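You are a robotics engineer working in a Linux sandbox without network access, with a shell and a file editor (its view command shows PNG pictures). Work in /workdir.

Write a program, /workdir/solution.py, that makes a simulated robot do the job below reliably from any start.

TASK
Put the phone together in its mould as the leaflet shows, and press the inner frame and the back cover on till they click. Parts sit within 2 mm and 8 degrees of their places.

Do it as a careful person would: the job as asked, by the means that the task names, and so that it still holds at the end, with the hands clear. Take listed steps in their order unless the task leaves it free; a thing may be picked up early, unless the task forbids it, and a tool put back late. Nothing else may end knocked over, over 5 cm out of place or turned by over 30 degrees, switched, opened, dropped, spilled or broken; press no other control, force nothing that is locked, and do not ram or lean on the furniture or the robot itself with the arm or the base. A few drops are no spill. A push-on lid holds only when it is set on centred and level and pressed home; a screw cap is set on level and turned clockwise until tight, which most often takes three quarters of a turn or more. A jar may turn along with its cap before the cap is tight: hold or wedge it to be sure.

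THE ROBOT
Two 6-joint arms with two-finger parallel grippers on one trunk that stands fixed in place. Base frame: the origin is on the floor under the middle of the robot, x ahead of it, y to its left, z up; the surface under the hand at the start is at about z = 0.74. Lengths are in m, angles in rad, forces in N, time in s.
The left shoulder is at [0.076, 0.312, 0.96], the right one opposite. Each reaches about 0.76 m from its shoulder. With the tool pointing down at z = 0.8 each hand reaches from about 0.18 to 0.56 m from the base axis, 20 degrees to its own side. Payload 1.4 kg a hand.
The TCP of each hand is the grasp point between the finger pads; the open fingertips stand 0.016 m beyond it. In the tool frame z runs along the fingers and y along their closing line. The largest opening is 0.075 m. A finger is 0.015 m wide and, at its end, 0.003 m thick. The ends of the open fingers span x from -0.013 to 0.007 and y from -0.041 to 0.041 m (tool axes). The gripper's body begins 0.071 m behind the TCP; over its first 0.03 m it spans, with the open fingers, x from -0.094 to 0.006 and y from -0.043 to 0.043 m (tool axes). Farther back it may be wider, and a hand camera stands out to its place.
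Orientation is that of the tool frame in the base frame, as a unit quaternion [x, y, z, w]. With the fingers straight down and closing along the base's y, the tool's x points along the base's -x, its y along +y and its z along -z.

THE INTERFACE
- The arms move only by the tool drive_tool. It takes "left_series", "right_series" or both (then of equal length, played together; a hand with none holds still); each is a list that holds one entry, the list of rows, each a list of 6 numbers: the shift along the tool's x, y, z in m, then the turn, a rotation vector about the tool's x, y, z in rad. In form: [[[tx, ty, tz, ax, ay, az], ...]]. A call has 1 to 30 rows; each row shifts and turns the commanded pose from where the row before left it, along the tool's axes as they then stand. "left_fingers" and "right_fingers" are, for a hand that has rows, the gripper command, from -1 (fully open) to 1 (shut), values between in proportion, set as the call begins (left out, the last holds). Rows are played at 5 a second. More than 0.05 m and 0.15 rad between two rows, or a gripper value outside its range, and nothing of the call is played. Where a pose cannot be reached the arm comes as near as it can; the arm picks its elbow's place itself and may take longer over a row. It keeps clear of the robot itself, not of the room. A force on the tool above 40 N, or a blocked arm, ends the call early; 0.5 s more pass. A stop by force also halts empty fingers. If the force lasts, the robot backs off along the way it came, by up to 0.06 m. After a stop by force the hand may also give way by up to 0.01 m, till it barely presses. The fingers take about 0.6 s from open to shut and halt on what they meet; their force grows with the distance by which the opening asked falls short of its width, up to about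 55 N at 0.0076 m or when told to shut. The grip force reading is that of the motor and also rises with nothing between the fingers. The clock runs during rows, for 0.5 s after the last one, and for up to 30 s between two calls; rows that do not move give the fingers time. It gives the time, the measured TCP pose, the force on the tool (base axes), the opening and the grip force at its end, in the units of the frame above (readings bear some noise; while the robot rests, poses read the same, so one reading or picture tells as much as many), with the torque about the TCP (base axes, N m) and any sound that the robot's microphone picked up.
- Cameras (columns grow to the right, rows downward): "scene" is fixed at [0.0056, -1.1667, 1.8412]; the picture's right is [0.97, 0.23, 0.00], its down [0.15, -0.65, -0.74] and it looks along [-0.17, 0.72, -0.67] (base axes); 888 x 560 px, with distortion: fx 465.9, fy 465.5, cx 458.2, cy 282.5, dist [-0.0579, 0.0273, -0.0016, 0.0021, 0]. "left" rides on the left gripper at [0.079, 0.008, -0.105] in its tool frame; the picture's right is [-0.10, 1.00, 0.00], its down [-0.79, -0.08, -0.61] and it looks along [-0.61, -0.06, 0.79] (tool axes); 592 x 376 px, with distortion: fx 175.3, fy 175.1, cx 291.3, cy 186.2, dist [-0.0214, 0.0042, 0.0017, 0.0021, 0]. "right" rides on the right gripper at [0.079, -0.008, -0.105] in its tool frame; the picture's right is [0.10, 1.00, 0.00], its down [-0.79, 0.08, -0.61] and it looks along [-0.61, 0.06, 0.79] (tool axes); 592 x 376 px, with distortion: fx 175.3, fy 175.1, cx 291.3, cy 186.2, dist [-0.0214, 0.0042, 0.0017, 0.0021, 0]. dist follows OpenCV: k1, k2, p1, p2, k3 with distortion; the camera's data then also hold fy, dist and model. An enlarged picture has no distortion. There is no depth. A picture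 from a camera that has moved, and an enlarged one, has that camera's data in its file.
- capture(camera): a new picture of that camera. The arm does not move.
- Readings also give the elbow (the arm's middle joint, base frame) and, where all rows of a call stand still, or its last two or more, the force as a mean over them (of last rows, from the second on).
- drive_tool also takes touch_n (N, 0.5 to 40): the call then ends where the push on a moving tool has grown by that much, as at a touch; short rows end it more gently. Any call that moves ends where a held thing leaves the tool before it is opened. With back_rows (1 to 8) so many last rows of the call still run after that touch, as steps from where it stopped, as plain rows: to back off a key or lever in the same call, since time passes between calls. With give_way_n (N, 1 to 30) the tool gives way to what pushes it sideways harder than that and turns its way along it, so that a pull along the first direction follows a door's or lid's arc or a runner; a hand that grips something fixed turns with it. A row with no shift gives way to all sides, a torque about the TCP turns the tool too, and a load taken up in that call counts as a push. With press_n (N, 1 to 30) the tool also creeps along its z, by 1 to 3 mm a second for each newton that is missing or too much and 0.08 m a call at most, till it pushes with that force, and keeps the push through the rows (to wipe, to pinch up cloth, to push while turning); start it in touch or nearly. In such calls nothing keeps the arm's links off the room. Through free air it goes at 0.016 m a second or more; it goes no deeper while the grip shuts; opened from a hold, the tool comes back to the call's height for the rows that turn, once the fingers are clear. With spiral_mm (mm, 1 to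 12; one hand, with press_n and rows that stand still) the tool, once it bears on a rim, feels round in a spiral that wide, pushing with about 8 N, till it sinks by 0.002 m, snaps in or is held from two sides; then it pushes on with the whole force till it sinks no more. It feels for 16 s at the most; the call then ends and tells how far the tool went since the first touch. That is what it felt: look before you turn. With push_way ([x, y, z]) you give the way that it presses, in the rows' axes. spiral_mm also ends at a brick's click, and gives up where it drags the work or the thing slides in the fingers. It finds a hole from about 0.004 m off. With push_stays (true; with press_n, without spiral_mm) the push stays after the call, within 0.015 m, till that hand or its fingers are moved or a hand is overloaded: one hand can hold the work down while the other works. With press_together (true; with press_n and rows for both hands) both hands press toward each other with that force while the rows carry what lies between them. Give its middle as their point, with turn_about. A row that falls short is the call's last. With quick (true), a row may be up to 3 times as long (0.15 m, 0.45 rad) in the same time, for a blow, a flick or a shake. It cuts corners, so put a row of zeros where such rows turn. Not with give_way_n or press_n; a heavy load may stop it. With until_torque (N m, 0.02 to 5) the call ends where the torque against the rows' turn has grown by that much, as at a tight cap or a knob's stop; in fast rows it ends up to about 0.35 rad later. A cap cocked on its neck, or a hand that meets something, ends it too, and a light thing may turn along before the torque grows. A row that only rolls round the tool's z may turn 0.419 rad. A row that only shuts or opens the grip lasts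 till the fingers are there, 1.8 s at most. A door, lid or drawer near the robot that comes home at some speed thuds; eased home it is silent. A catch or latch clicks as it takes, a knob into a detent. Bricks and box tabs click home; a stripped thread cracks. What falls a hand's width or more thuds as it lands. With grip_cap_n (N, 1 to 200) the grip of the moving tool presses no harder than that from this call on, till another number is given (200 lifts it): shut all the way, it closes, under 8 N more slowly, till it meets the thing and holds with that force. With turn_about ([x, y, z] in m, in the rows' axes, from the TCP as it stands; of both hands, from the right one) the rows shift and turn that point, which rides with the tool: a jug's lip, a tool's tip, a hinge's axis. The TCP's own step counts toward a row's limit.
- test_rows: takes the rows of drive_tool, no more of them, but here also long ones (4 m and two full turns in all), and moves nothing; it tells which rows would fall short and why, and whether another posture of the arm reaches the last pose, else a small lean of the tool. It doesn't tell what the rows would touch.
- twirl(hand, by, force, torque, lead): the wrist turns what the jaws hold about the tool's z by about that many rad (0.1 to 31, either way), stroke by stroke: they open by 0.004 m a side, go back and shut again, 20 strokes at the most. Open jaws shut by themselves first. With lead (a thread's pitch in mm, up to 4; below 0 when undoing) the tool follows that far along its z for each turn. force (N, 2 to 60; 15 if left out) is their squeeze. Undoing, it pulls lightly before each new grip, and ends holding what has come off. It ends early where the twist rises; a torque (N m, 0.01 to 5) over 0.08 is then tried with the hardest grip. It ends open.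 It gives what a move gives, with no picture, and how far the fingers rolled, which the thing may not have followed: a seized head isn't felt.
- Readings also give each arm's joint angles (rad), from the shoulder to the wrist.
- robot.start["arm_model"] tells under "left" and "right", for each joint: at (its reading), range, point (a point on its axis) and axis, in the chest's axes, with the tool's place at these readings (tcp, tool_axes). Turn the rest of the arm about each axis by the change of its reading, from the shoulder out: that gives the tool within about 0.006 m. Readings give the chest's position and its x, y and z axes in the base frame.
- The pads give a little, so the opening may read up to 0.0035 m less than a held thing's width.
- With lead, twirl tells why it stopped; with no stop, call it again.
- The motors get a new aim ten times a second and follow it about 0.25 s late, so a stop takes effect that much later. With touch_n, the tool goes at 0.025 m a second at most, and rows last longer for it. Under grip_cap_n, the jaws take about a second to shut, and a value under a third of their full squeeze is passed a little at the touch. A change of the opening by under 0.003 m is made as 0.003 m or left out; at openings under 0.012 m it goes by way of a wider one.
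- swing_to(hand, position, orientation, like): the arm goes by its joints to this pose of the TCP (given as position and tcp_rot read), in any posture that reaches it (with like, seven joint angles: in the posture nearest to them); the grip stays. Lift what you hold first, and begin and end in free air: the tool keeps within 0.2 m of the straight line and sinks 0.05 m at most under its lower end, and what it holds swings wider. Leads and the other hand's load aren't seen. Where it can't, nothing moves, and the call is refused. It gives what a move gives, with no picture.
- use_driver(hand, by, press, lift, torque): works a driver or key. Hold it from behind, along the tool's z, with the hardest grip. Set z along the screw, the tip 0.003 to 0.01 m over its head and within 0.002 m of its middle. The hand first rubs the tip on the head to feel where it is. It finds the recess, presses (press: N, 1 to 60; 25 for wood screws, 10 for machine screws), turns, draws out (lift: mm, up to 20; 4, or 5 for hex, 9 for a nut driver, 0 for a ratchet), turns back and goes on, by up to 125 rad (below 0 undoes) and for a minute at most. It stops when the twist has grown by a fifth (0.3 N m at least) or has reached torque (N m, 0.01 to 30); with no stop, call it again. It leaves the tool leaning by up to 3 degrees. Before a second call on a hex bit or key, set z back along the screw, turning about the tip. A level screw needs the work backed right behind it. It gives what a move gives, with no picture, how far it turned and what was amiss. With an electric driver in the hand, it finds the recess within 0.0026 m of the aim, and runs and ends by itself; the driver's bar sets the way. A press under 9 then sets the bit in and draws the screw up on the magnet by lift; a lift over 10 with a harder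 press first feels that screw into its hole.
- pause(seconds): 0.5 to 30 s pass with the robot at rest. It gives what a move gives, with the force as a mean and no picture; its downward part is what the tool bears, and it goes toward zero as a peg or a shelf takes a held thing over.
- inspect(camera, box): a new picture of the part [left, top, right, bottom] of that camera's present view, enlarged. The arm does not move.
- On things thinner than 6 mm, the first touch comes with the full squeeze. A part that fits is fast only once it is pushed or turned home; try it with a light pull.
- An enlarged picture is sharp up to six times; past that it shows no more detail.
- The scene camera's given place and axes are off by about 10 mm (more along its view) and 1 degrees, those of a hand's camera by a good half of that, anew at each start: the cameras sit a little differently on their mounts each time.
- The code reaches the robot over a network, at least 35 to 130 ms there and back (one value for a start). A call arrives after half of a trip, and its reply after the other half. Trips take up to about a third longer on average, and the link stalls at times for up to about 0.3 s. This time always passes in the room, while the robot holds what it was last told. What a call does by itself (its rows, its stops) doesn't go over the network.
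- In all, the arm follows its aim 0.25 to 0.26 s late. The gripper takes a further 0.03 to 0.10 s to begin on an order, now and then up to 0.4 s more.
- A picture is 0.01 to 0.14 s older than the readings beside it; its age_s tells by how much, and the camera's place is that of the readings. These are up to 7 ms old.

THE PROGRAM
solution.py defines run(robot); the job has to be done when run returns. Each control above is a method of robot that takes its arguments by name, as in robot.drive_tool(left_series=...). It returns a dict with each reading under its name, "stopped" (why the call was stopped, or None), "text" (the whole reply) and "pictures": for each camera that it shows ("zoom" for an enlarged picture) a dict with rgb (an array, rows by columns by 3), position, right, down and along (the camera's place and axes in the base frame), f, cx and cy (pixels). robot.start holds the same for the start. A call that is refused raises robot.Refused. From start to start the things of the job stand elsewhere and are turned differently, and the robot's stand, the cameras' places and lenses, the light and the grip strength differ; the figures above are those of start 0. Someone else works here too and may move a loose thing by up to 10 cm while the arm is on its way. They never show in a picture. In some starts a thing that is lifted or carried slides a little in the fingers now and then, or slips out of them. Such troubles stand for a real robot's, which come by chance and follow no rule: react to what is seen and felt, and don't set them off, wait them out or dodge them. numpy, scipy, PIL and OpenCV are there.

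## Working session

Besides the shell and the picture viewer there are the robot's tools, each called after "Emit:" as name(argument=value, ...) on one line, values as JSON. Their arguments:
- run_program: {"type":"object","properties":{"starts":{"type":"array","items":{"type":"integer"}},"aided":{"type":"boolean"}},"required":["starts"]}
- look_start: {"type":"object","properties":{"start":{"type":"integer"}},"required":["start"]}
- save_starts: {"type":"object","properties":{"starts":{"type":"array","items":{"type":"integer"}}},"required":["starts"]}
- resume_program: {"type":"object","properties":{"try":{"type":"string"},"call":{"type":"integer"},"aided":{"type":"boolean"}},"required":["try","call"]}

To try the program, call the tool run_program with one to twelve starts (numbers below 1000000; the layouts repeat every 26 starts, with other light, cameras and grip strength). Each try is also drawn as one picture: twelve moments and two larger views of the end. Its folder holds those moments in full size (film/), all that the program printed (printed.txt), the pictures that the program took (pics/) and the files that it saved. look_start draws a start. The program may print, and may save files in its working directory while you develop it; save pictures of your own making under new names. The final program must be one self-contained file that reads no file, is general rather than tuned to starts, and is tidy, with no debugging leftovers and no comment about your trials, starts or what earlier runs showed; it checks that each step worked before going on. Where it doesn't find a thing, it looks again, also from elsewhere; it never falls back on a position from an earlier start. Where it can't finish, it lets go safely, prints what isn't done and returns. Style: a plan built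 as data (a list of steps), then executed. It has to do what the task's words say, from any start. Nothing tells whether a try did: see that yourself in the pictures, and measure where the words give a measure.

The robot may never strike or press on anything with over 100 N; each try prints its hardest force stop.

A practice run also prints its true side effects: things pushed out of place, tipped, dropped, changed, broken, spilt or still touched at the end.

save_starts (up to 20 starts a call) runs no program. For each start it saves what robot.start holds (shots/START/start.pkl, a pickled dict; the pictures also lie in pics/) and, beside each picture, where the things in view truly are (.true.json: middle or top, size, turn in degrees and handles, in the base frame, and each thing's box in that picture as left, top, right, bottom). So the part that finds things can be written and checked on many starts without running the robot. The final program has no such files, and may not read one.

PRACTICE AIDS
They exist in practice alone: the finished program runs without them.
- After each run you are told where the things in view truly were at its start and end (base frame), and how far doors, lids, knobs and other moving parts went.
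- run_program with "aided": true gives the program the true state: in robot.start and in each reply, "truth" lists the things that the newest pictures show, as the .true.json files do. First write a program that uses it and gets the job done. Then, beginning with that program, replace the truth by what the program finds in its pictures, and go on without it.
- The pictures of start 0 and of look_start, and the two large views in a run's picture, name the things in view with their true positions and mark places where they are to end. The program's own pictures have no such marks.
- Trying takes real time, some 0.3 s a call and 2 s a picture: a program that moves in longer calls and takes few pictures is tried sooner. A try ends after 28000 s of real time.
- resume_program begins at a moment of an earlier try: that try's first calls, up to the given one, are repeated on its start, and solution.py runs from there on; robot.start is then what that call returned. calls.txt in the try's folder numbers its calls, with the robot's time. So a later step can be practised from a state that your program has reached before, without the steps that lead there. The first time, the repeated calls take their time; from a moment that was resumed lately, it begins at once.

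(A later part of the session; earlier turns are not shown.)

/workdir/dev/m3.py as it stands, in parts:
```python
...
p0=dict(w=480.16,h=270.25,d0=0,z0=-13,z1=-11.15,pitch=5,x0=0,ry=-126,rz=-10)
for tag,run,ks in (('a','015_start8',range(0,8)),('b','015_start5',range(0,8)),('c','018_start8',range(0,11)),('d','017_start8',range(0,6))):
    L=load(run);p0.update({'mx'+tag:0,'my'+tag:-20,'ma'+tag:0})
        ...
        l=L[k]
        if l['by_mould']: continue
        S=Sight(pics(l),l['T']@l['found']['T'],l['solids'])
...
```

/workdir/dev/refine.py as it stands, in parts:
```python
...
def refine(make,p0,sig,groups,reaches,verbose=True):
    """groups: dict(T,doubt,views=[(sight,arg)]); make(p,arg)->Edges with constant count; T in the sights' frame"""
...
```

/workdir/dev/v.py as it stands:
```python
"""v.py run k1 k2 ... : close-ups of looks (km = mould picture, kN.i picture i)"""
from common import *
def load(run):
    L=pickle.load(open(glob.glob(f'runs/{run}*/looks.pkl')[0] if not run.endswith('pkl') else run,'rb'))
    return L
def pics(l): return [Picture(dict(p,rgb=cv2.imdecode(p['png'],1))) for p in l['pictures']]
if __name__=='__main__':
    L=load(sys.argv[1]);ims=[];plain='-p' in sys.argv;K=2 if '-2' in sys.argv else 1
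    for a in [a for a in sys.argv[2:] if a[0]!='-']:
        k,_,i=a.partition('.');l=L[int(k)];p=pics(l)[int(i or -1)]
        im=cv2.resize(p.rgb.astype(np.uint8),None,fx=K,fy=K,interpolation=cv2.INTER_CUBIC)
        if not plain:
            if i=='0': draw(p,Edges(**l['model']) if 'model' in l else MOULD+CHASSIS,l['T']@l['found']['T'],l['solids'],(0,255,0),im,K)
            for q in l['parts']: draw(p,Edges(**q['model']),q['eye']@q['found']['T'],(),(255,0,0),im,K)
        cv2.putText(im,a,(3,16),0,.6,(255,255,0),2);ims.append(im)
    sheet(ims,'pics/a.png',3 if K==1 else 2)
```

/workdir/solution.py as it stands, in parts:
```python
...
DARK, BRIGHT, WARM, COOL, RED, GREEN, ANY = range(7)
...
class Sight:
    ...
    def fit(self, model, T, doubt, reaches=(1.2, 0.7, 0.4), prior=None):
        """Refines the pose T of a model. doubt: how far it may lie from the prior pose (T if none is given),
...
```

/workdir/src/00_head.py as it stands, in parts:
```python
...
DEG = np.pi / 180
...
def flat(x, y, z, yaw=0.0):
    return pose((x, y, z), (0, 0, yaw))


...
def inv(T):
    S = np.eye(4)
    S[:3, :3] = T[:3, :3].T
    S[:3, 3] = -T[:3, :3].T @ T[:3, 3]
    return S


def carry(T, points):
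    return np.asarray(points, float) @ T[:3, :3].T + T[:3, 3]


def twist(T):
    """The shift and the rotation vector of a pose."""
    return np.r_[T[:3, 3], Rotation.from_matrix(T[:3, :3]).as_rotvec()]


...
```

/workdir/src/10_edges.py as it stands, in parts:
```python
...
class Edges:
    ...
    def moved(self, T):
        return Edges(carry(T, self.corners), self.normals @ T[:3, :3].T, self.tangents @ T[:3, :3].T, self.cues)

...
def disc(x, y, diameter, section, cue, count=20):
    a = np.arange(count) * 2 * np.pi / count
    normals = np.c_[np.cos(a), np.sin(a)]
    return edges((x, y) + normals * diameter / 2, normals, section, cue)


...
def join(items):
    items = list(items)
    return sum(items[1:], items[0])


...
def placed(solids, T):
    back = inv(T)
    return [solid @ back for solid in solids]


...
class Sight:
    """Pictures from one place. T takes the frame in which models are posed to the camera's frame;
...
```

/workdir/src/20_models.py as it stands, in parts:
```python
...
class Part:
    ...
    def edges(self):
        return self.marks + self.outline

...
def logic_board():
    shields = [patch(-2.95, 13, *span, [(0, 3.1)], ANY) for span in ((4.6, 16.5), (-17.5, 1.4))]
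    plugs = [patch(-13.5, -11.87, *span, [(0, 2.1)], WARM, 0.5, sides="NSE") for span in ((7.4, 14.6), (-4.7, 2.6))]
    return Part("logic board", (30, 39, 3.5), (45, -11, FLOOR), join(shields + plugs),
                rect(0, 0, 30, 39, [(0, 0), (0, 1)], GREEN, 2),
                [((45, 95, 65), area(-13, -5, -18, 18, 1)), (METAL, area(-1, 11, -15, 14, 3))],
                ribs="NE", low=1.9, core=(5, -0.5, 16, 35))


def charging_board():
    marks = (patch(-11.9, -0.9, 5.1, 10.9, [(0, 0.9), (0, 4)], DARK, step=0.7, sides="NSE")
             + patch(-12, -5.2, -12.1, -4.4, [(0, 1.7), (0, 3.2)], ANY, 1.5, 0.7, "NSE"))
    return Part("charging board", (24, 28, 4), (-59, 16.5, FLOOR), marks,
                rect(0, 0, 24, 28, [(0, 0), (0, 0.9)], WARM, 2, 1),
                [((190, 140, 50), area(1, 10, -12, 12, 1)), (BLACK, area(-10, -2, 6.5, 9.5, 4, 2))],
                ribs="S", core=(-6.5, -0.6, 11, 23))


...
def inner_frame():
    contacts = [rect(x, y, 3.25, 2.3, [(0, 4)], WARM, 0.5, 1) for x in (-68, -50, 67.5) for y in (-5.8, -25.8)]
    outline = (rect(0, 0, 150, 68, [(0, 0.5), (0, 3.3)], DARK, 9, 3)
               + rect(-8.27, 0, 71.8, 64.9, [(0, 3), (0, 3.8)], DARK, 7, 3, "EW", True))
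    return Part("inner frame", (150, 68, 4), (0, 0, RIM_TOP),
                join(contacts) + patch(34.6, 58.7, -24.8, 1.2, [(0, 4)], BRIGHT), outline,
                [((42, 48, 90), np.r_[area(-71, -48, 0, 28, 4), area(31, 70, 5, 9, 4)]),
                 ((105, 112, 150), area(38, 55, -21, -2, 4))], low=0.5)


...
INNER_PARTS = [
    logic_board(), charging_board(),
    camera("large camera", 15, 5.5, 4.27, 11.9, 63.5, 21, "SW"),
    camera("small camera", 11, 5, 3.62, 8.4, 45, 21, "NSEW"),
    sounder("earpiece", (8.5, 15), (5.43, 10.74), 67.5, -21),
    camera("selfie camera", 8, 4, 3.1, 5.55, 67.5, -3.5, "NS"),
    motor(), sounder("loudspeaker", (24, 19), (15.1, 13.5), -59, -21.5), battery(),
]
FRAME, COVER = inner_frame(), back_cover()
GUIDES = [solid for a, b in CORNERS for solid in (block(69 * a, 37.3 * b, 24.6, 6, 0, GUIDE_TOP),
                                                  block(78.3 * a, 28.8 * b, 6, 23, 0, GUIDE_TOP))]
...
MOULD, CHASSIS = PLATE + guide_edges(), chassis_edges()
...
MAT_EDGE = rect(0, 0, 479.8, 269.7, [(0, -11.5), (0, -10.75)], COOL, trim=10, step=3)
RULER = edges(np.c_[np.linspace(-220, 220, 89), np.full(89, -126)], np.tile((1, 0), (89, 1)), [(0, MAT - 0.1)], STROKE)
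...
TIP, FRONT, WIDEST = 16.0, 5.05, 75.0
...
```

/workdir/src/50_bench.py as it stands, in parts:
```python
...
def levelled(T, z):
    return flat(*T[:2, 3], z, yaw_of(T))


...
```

View /workdir/pics/a.png

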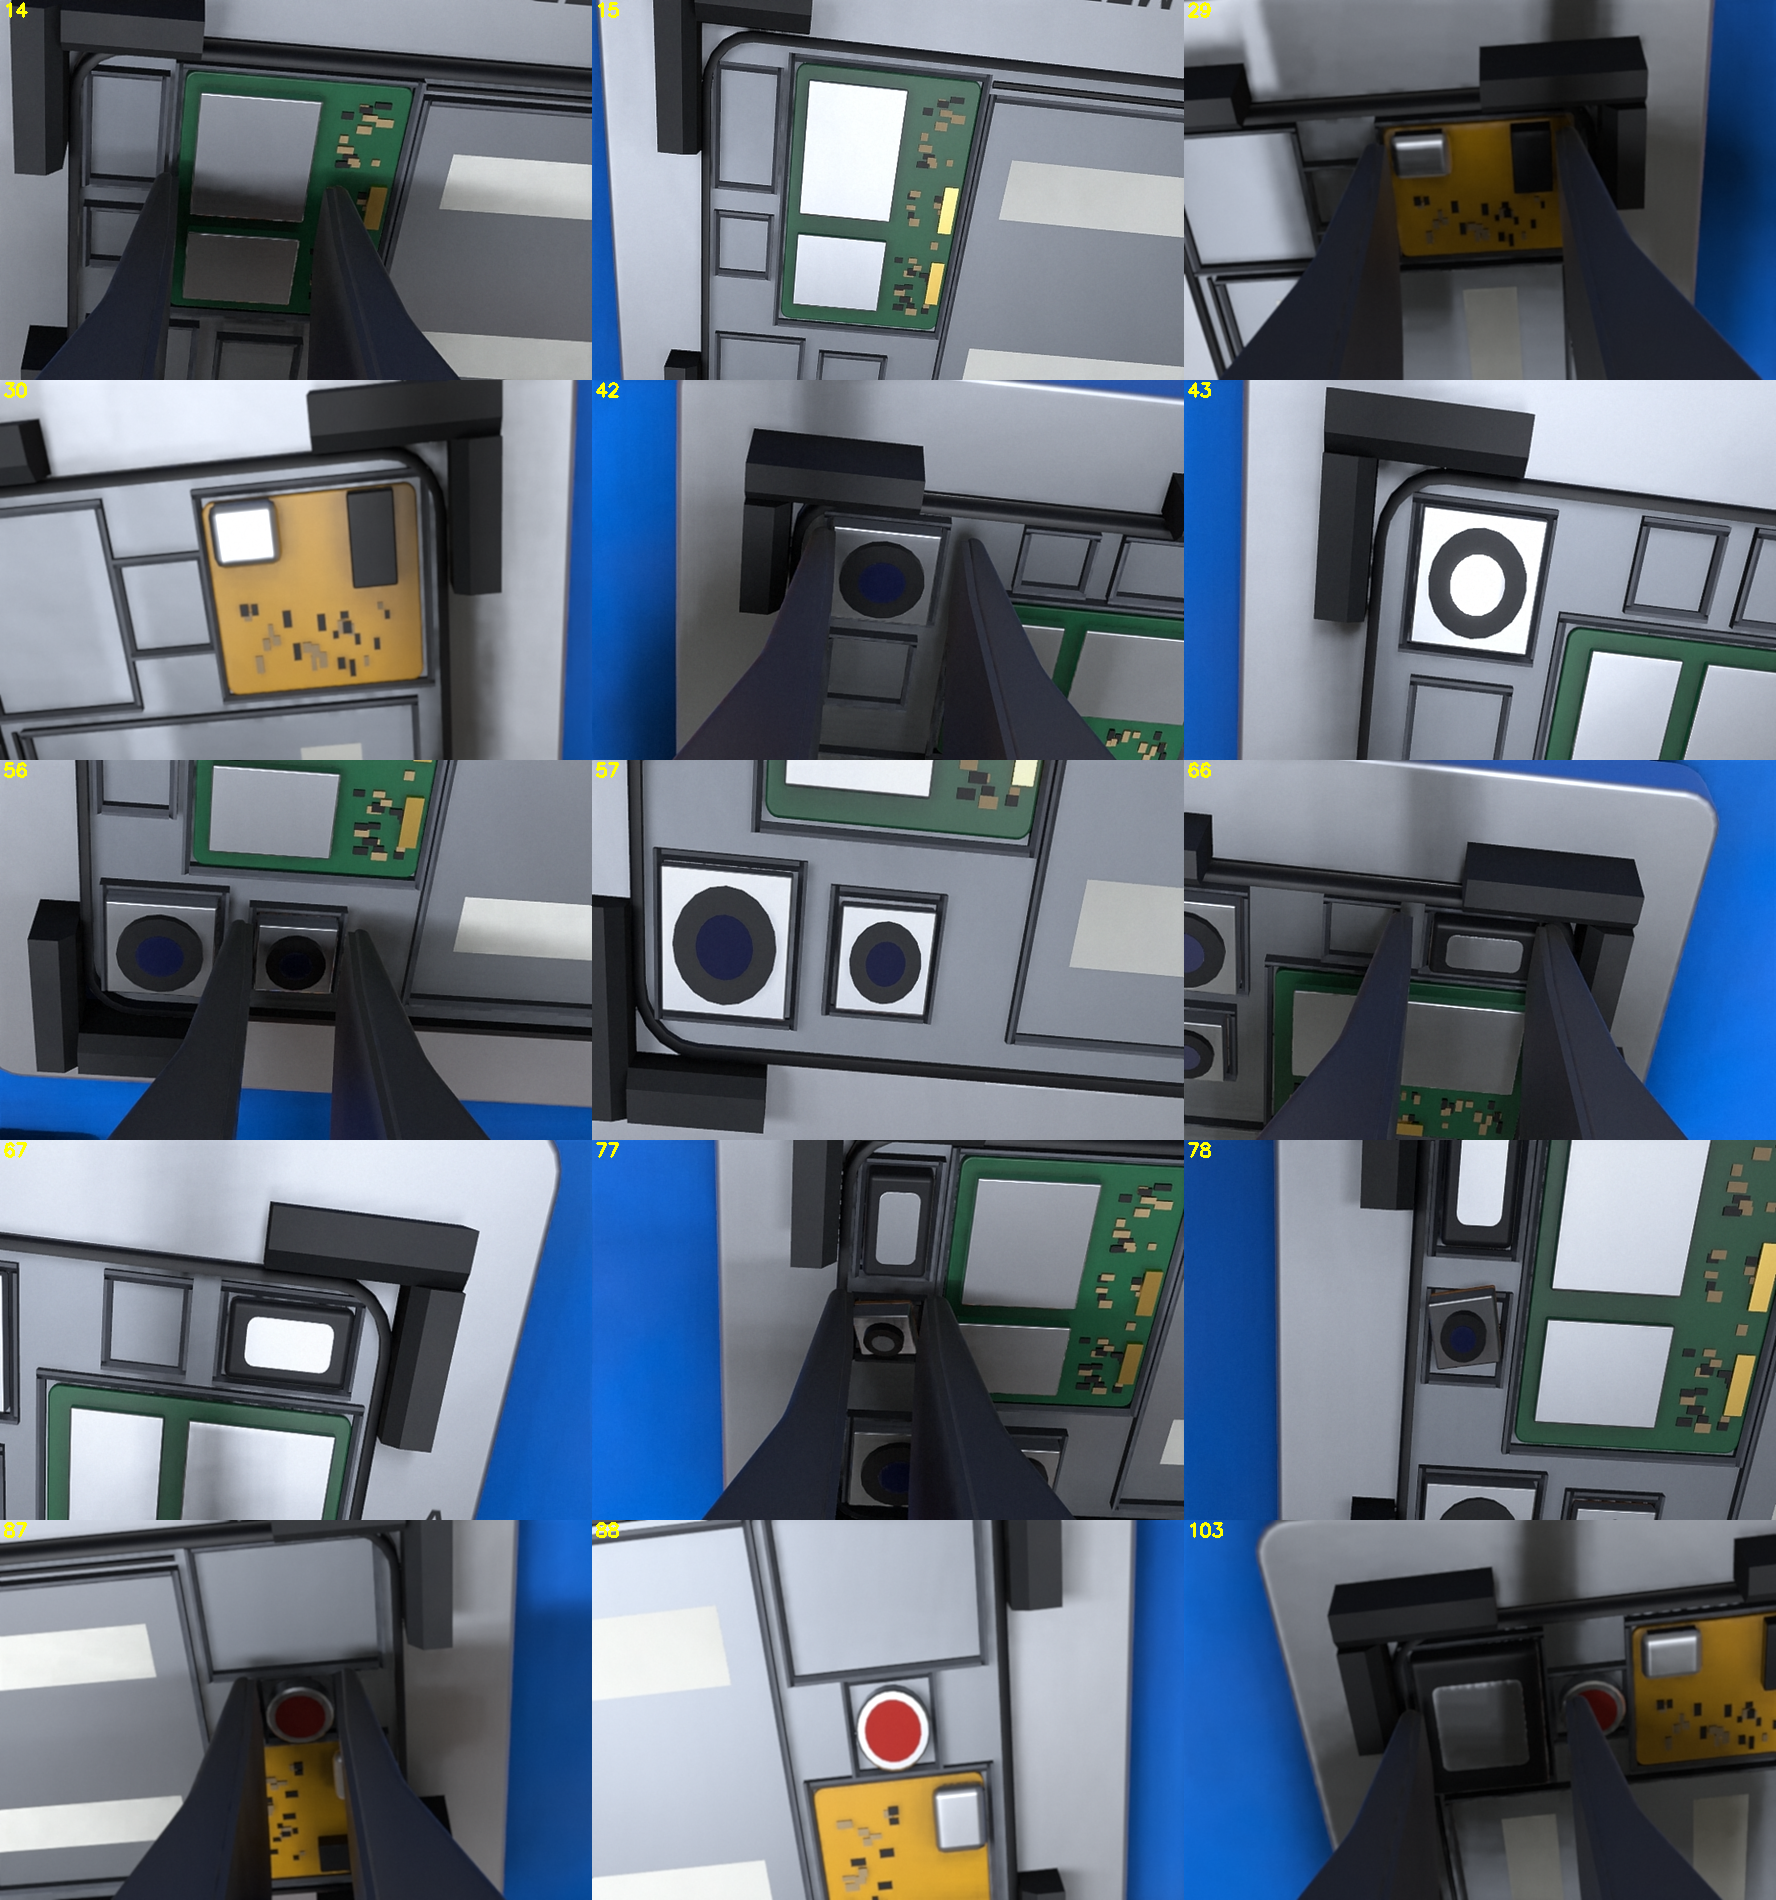

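```bash
cd /workdir && cat > dev/m4.py <<'EOF'
from v import *
from refine import refine
PARTS={p.name:p for p in INNER_PARTS+[FRAME,COVER]}
def gather(runs):
    data=[]
    for run in runs:
        L=load(run)
        for k,l in enumerate(L):
            S=Sight(pics(l),l['T']@l['found']['T'],l['solids'])
            M=flat(0,-20,0) if not l['by_mould'] else l['mould']
            if not l['by_mould']:
                f=S.fit(MAT_EDGE+MOULD.moved(M),np.eye(4),[3,3,3,.01,.01,.01],(2,1.5,1,.7))
                f=S.fit(MAT_EDGE+RULER+MOULD.moved(M),f.T,[3,3,3,.01,.01,.01],(1,.7,.5,.5),np.eye(4))
                S=Sight(S.pictures,S.T@f.T,S.solids)
            S.solids=S.solids+placed([g+(0,0,0,.3) for g in GUIDES],S.T@M)
            if l['held']: S.solids=S.solids+placed([PARTS[l['held']].solid-(0,0,0,1)],inv(l['mount'])@l['in_hand'])
            data.append((run,k,l,S,M))
    return data
if __name__=='__main__':
    data=gather(['015_start8','015_start5','018_start8','019_start8'])
    pickle.dump([(r,k,{a:b for a,b in l.items() if a not in('model',)},S.T,S.solids,M) for r,k,l,S,M in data],open('/tmp/data.pkl','wb'))
EOF
python3 dev/m4.py && cat > dev/m5.py <<'EOF'
from v import *
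from refine import refine
PARTS={p.name:p for p in INNER_PARTS+[FRAME,COVER]}
data=[(r,k,l,Sight(pics(l),T,so),M) for r,k,l,T,so,M in pickle.load(open('/tmp/data.pkl','rb'))]
def groups_for(name,skip=()):
    part=PARTS[name];out=[]
    for run in sorted({d[0] for d in data}):
        D=[d for d in data if d[0]==run]
        seated=[d for d in D if d[2]['by_mould'] and name in d[2]['fitted'] and (part in (FRAME,COVER) or (d[2]['held'] not in('inner frame','battery') and 'inner frame' not in d[2]['fitted']))]
        if seated and (run,name) not in skip and part in INNER_PARTS:
            # the mould may move: pose relative to each look's mould
            out.append(dict(T=part.seat,doubt=np.array([.3,.3,.005,1e-4,1e-4,.02 if part.symmetry else 1e-5]),views=[(Sight(d[3].pictures,d[3].T@d[4],d[3].solids),0) for d in seated],tag=(run,'seated')))
        own=[d for d in D if not d[2]['by_mould'] and not d[2]['held'] and any(q['name']==name for q in d[2]['parts']) and d[2]['opening']>min(part.core[2:] if part.core else part.size[:2])+5 ]
        own=[d for d in own if d[2]['opening']==own[0][2]['opening'] or abs(d[2]['opening']-own[0][2]['opening'])<1]
        if own:
            T=own[-1][2]['parts'][0]['found']['T'];T=levelled(T,-3)
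            sv=[d for d in D[:3] if not d[2]['by_mould'] and carry(d[2]['tool'],(0,0,TIP))[2]>100]
            out.append(dict(T=T,doubt=np.array([2,2,.005,1e-4,1e-4,.02 if part.symmetry else 1e-5]),views=[(d[3],0) for d in own+sv],tag=(run,'loose')))
    return out
def go(name,make,p0,sig={},skip=()):
    G=groups_for(name,skip);print(name,[(g['tag'],len(g['views'])) for g in G])
    p=refine(make,p0,{**{k:.5 for k in p0},**sig},G,(1,.8,.6,.5,.4,.4))
    print('   ',[twist(inv(g['prior'])@g['T'])[[0,1,5]]*(1,1,1/DEG) for g in G])
    return p
def P(x0,x1,y0,y1,sec,cue,n=8,sides='NSEW',trim=.8):
    f=[]
    for s in sides:
        a,b,nn={'N':((x0+trim,y1),(x1-trim,y1),(0,1)),'S':((x0+trim,y0),(x1-trim,y0),(0,-1)),'E':((x1,y0+trim),(x1,y1-trim),(1,0)),'W':((x0,y0+trim),(x0,y1-trim),(-1,0))}[s]
        f.append(edges(np.linspace(a,b,n),np.tile(nn,(n,1)),sec,cue))
    return join(f)
def C(w,h,sec,cue,n=8,sides='NSEW',trim=.8): return P(-w/2,w/2,-h/2,h/2,sec,cue,n,sides,trim)
if __name__=='__main__':
  for name,w,h,can,lens in (('large camera',15,5.5,4.27,11.9),('small camera',11,5,3.62,8.4),('selfie camera',8,4,3.1,5.55)):
    go(name,lambda p,a:disc(0,0,p['lens'],[(0,p['c0']),(0,p['h'])],DARK,32)+C(p['w'],p['w'],[(0,p['can'])],ANY,12),dict(w=w,h=h,can=can,c0=can,lens=lens),skip=[('015_start8','selfie camera')])
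  go('motor',lambda p,a:disc(0,0,p['d'],[(0,p['z'])],RED,32)+disc(0,0,p['D'],[(0,p['Z'])],ANY,32),dict(d=7.54,z=4.1,D=10,Z=3.6))
  for name,size,pl in (('earpiece',(8.5,15),(5.43,10.74)),('loudspeaker',(24,19),(15.1,13.5))):
    go(name,lambda p,a:C(p['a'],p['b'],[(0,p['z'])],BRIGHT,8,trim=1.3)+C(p['w'],p['h'],[(0,p['z0']),(0,p['z1'])],DARK,8,trim=1.2),dict(a=pl[0],b=pl[1],z=4,w=size[0],h=size[1],z0=.4,z1=3.6))
  go('logic board',lambda p,a:P(p['x0'],p['x1'],p['a0'],p['a1'],[(0,p['z'])],ANY,10)+P(p['x0'],p['x1'],p['b0'],p['b1'],[(0,p['z'])],ANY,12)
     +P(-13.5,p['px'],p['c0'],p['c1'],[(0,p['pz'])],WARM,4,'NSE',.5)+P(-13.5,p['px'],p['d0'],p['d1'],[(0,p['pz'])],WARM,4,'NSE',.5)+C(p['w'],p['h'],[(0,p['z0']),(0,p['z1'])],GREEN,20,trim=2),
     dict(x0=-2.95,x1=13,a0=4.6,a1=16.5,b0=-17.5,b1=1.4,z=3.1,px=-11.87,c0=7.4,c1=14.6,d0=-4.7,d1=2.6,pz=2.1,w=30,h=39,z0=0,z1=1))
  go('charging board',lambda p,a:P(p['x0'],p['x1'],p['a0'],p['a1'],[(0,p['zl']),(0,p['z'])],DARK,10,'NSE')+P(-12,p['ux'],p['u0'],p['u1'],[(0,p['ul']),(0,p['uz'])],ANY,7,'NSE',1.5)+C(p['w'],p['h'],[(0,p['z0']),(0,p['z1'])],WARM,20,trim=2),
     dict(x0=-11.9,x1=-.9,a0=5.1,a1=10.9,zl=.9,z=4,ux=-5.2,u0=-12.1,u1=-4.4,ul=1.7,uz=3.2,w=24,h=28,z0=0,z1=.9))
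EOF
python3 dev/m5.py
```

```text
large camera [(('015_start5', 'seated'), 13), (('015_start5', 'loose'), 6), (('015_start8', 'seated'), 37), (('015_start8', 'loose'), 6)]
w=14.75(1) h=5.32(1) can=3.84(1) c0=4.11(1) lens=11.93(1) | med miss mm 0.081 clear 0.97
    [array([-0.05, -0.09,  0.15]), array([-0.41,  0.98, -0.28]), array([ 0.27, -0.03,  0.11]), array([-0.3 ,  0.71, -0.98])]
small camera [(('015_start5', 'seated'), 7), (('015_start5', 'loose'), 7), (('015_start8', 'seated'), 29), (('015_start8', 'loose'), 7)]
w=10.87(1) h=5.15(2) can=3.68(1) c0=3.93(2) lens=8.30(1) | med miss mm 0.092 clear 0.97
    [array([-0.22, -0.16,  0.09]), array([-0.39, -0.99,  0.82]), array([-0.12,  0.17,  0.03]), array([-0.23, -0.64,  0.17])]
selfie camera [(('015_start5', 'loose'), 6), (('015_start8', 'loose'), 7)]
w=7.71(1) h=5.11(4) can=3.33(3) c0=3.49(4) lens=5.35(3) | med miss mm 0.072 clear 1.00
    [array([-0.18,  0.49, -0.27]), array([-0.  ,  0.04,  0.29])]
motor [(('015_start8', 'seated'), 14), (('015_start8', 'loose'), 6)]
d=7.60(1) z=3.99(2) D=10.11(1) Z=3.50(2) | med miss mm 0.051 clear 0.86
    [array([-0.09, -0.07, -0.  ]), array([ 0.19,  0.35, -0.  ])]
earpiece [(('015_start5', 'seated'), 2), (('015_start5', 'loose'), 6), (('015_start8', 'seated'), 24), (('015_start8', 'loose'), 6)]
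a=5.36(1) b=10.55(1) z=4.01(1) w=9.88(2) h=14.70(1) z0=1.16(2) z1=3.86(3) | med miss mm 0.104 clear 0.74
    [array([ 0.06,  0.02, -0.33]), array([ 0.02,  0.84, -0.01]), array([ 0.02, -0.11,  0.53]), array([-1.  ,  0.21,  0.04])]
loudspeaker [(('015_start8', 'seated'), 4), (('015_start8', 'loose'), 7)]
a=15.02(2) b=13.47(2) z=4.12(3) w=23.90(4) h=18.69(2) z0=0.55(5) z1=3.43(4) | med miss mm 0.070 clear 0.96
    [array([ 0.17, -0.1 , -1.05]), array([ 0.96,  0.93, -0.71])]
logic board [(('015_start5', 'seated'), 27), (('015_start5', 'loose'), 6), (('015_start8', 'seated'), 54), (('015_start8', 'loose'), 6)]
x0=-2.90(0) x1=12.95(0) a0=4.58(1) a1=16.40(1) b0=-17.36(1) b1=1.40(1) z=3.47(1) px=-11.79(1) c0=7.46(1) c1=14.63(1) d0=-4.58(1) d1=2.65(1) pz=2.57(1) w=29.98(1) h=38.85(1) z0=0.83(1) z1=2.09(1) | med miss mm 0.088 clear 0.93
    [array([-0.1 , -0.21, -0.27]), array([ 0.18, -0.16,  0.05]), array([-0.11, -0.27,  0.15]), array([-0.05,  0.16,  0.04])]
charging board [(('015_start5', 'seated'), 20), (('015_start5', 'loose'), 6), (('015_start8', 'seated'), 45), (('015_start8', 'loose'), 7)]
x0=-11.90(50) x1=-0.78(1) a0=5.03(1) a1=10.90(1) zl=1.56(1) z=3.97(2) ux=-5.38(1) u0=-11.91(1) u1=-4.38(1) ul=1.31(2) uz=3.92(3) w=24.08(1) h=28.00(1) z0=1.15(1) z1=1.31(1) | med miss mm 0.098 clear 0.88
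    [array([ 0.07, -0.02,  0.07]), array([0.29, 0.78, 0.05]), array([ 0.16, -0.38,  0.05]), array([0.68, 0.51, 0.43])]
```

```bash
cd /workdir && cat > dev/m6.py <<'EOF'
from m5 import *
import m5
old=m5.groups_for
def gf(name,skip=()):
    G=old(name,skip)
    for g in G: g['views']=[(S,g['tag'][1]=='loose') for S,_ in g['views']]
    return G
m5.groups_for=gf
for name,size,pl in (('earpiece',(8.5,15),(5.43,10.74)),('loudspeaker',(24,19),(15.1,13.5))):
    go(name,lambda p,a:join([C(p['a'],p['b'],[(0,p['z'])],BRIGHT,8,trim=1.3)]+a*[C(p['w'],p['h'],[(0,p['z0']),(0,p['z1'])],DARK,8,trim=1.2)]),dict(a=pl[0],b=pl[1],z=4,w=size[0],h=size[1],z0=.4,z1=3.6))
go('logic board',lambda p,a:join([P(p['x0'],p['x1'],p['a0'],p['a1'],[(0,p['z'])],ANY,10)+P(p['x0'],p['x1'],p['b0'],p['b1'],[(0,p['z'])],ANY,12)
     +P(-13.5,p['px'],p['c0'],p['c1'],[(0,p['pz'])],WARM,4,'NSE',.5)+P(-13.5,p['px'],p['d0'],p['d1'],[(0,p['pz'])],WARM,4,'NSE',.5)]+a*[C(p['w'],p['h'],[(0,p['z0']),(0,p['z1'])],GREEN,20,trim=2)]),
     dict(x0=-2.95,x1=13,a0=4.6,a1=16.5,b0=-17.5,b1=1.4,z=3.5,px=-11.87,c0=7.4,c1=14.6,d0=-4.7,d1=2.6,pz=2.5,w=30,h=39,z0=0,z1=1))
go('charging board',lambda p,a:join([P(p['x0'],p['x1'],p['a0'],p['a1'],[(0,p['zl']),(0,p['z'])],DARK,10,'NSE')+P(-12,p['ux'],p['u0'],p['u1'],[(0,p['ul']),(0,p['uz'])],ANY,7,'NSE',1.5)]+a*[C(p['w'],p['h'],[(0,p['z0']),(0,p['z1'])],WARM,20,trim=2)]),
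     dict(x0=-11.9,x1=-.9,a0=5.1,a1=10.9,zl=.9,z=4,ux=-5.2,u0=-12.1,u1=-4.4,ul=1.7,uz=3.2,w=24,h=28,z0=0,z1=.9))
go('battery',lambda p,a:join([P(p['x0'],p['x1'],p['y0'],p['y1'],[(0,p['z'])],BRIGHT,12)+P(p['tx'],35,-9,27,[(0,p['tz'])],WARM,20,'W')]+a*[P(-p['w'],31,-p['h'],p['h'],[(0,p['z0']),(0,p['z1'])],DARK,25,'NSW',2)+P(31,p['e'],-28,28,[(0,p['z2']),(0,p['z3'])],WARM,20,'E',2)]),
     dict(x0=-5.37,x1=25,y0=-22.5,y1=-13.44,z=3.95,tx=31,tz=4,w=35,h=27.8,z0=.3,z1=3.7,e=35,z2=0,z3=4))
EOF
python3 dev/m6.py
```

```text
earpiece [(('015_start5', 'seated'), 2), (('015_start5', 'loose'), 6), (('015_start8', 'seated'), 24), (('015_start8', 'loose'), 6)]
a=5.35(1) b=10.55(1) z=4.02(2) w=10.78(13) h=14.67(2) z0=1.88(13) z1=3.69(9) | med miss mm 0.076 clear 0.72
    [array([ 0.05,  0.01, -0.6 ]), array([ 0.2 ,  0.84, -0.1 ]), array([ 0.  , -0.08,  0.59]), array([0.36, 0.21, 0.15])]
loudspeaker [(('015_start8', 'seated'), 4), (('015_start8', 'loose'), 7)]
a=15.02(2) b=13.48(2) z=4.08(3) w=23.76(8) h=18.69(2) z0=0.38(8) z1=3.48(6) | med miss mm 0.055 clear 0.98
    [array([ 0.17, -0.14, -0.51]), array([ 0.98,  0.93, -0.71])]
logic board [(('015_start5', 'seated'), 27), (('015_start5', 'loose'), 6), (('015_start8', 'seated'), 54), (('015_start8', 'loose'), 6)]
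x0=-2.84(1) x1=13.00(1) a0=4.59(2) a1=16.42(2) b0=-17.34(2) b1=1.41(2) z=3.47(1) px=-11.72(1) c0=7.49(2) c1=14.66(2) d0=-4.56(2) d1=2.67(2) pz=2.57(1) w=29.91(1) h=38.95(3) z0=1.14(5) z1=1.36(3) | med miss mm 0.080 clear 0.98
    [array([-0.14, -0.22, -0.28]), array([ 0.2 , -0.19, -0.07]), array([-0.19, -0.29,  0.19]), array([-0.07,  0.14, -0.12])]
charging board [(('015_start5', 'seated'), 20), (('015_start5', 'loose'), 6), (('015_start8', 'seated'), 45), (('015_start8', 'loose'), 7)]
x0=-11.90(50) x1=-0.51(2) a0=5.05(1) a1=11.00(1) zl=1.59(1) z=3.67(2) ux=-4.87(3) u0=-11.89(1) u1=-4.33(1) ul=1.35(2) uz=3.94(3) w=24.35(5) h=28.03(2) z0=0.48(4) z1=1.05(4) | med miss mm 0.093 clear 0.84
    [array([-0.29, -0.06, -0.25]), array([0.31, 0.77, 0.24]), array([-0.21, -0.55, -0.9 ]), array([0.66, 0.01, 0.42])]
battery [(('015_start8', 'seated'), 2), (('015_start8', 'loose'), 7)]
x0=-4.25(18) x1=26.59(18) y0=-22.49(2) y1=-13.41(1) z=3.26(3) tx=29.87(18) tz=5.22(4) w=35.62(21) h=27.74(2) z0=-0.31(6) z1=2.74(5) e=32.77(19) z2=-1.08(16) z3=3.55(5) | med miss mm 0.038 clear 0.66
    [array([-0.47, -0.44,  0.3 ]), array([ 0.4 , -0.19, -0.13])]
```

```bash
cd /workdir && grep RELEASE runs/015_start*/log.txt | cut -c1-130; grep -A14 'gripped 7.00' runs/015_start8/log.txt | cut -c1-150; python3 dev/v.py 015_start8 72 74 76 77 -2 -p; python3 - <<'EOF'
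import cv2,numpy as np
a=cv2.imread('/workdir/pics/a.png');h,w=a.shape[0]//2,a.shape[1]//2
t=[cv2.resize(a[r*h:(r+1)*h,c*w:(c+1)*w][230:530,440:740],None,fx=1.5,fy=1.5,interpolation=cv2.INTER_CUBIC) for r in(0,1) for c in (0,1)]
cv2.imwrite('/workdir/pics/a.png',(255*(np.hstack(t)/255)**.7).astype(np.uint8))
EOF
```

```text
runs/015_start5/log.txt:  RELEASE logic board [-0.26 -0.04 2.97 0.02 -0.12 0.01]
runs/015_start5/log.txt:  RELEASE charging board [0.25 -0.06 2.69 -0.17 -0.52 0.16]
runs/015_start5/log.txt:  RELEASE large camera [0.21 0.09 2.58 -1.30 1.37 0.27]
runs/015_start5/log.txt:  RELEASE small camera [-0.12 0.04 3.41 0.26 -0.29 -1.09]
runs/015_start5/log.txt:  RELEASE earpiece [0.30 -0.07 2.50 0.17 0.01 0.05]
runs/015_start8/log.txt:  RELEASE logic board [-0.10 -0.20 2.84 -0.13 0.10 -0.09]
runs/015_start8/log.txt:  RELEASE charging board [0.08 0.08 2.46 -0.32 -0.07 0.38]
runs/015_start8/log.txt:  RELEASE large camera [-0.31 -0.26 3.19 0.98 -1.11 0.07]
runs/015_start8/log.txt:  RELEASE small camera [-0.24 -0.14 3.00 -0.20 -0.10 0.24]
runs/015_start8/log.txt:  RELEASE earpiece [0.13 -0.35 2.82 0.34 -0.79 0.33]
runs/015_start8/log.txt:  RELEASE selfie camera [0.14 -0.36 3.40 -0.27 0.01 -0.65]
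runs/015_start8/log.txt:  RELEASE motor [-0.12 0.09 3.01 0.12 -0.01 -0.11]
runs/015_start8/log.txt:  RELEASE loudspeaker [-0.22 0.00 5.88 0.29 0.17 -0.11]
runs/015_start8/log.txt:  RELEASE battery [-0.14 -0.24 2.57 -0.18 -0.05 0.08]
runs/015_start8/log.txt:  RELEASE inner frame [0.18 0.24 2.89 0.39 -0.18 -0.06]
  gripped 7.00 0.58 29 [-0.95 1.89 0.00 -0.08 -0.14 0.84] tips in part [0.52 -3.34 2.12 0.29 -0.20 88.70]
  look73 r  t=495 1.00 181 tip [204.91 -63.29  26.79] surprise [-0.38  0.79  0.17] sd [0.5 1.  0.9]
  held 7.00 0.68 34 moved [-0.03 -0.17 0.00 0.00 0.00 0.06] to seat [136.81 -36.51 22.66 -0.17 -0.24 3.69]
  look74 rM t=499 0.81 598 tip [ 70.27 -24.46  18.65] surprise [ 1.92  1.84 -1.04] sd [1.4 1.7 1.6]
  held 7.00 0.82 41 moved [-0.03 -0.12 0.00 0.00 0.00 0.04] to seat [2.44 2.48 14.53 0.08 -0.45 -0.17]
  look75 rM t=502 0.81 574 tip [ 68.12 -25.26  10.51] surprise [-0.13 -0.   -0.22] sd [0.5 0.6 0.6]
  held 7.00 0.80 41 moved [-0.03 -0.13 0.00 0.00 0.00 0.08] to seat [0.27 1.69 6.39 -0.05 -0.05 -0.15]
  settled True 3.80 2.70
  look76 rM t=507 0.81 552 tip [ 67.97 -27.3    7.54] surprise [ 0.24 -0.23  0.17] sd [0.5 0.5 0.5]
  held 7.00 0.80 41 moved [-0.02 -0.12 0.00 0.00 0.00 0.07] to seat [0.14 -0.36 3.40 -0.27 0.01 -0.65]
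  RELEASE selfie camera [0.14 -0.36 3.40 -0.27 0.01 -0.65]
  look77 rM t=509 0.80 546 tip [ 67.97 -27.27   7.55] surprise [ 0.01 -0.06  0.12] sd [0.4 0.4 0.4]
  RESULT 0.72 53 [0.48 0.57 0.00 0.04 -0.01 0.12]
  look78 rM t=515 0.80 661 tip [70.23 33.29 28.29] surprise [-1.25 -0.04  0.42] sd [1.1 1.5 1.3]
  RESULT 0.78 62 [0.48 -0.57 0.00 0.02 -0.01 2.76]
```

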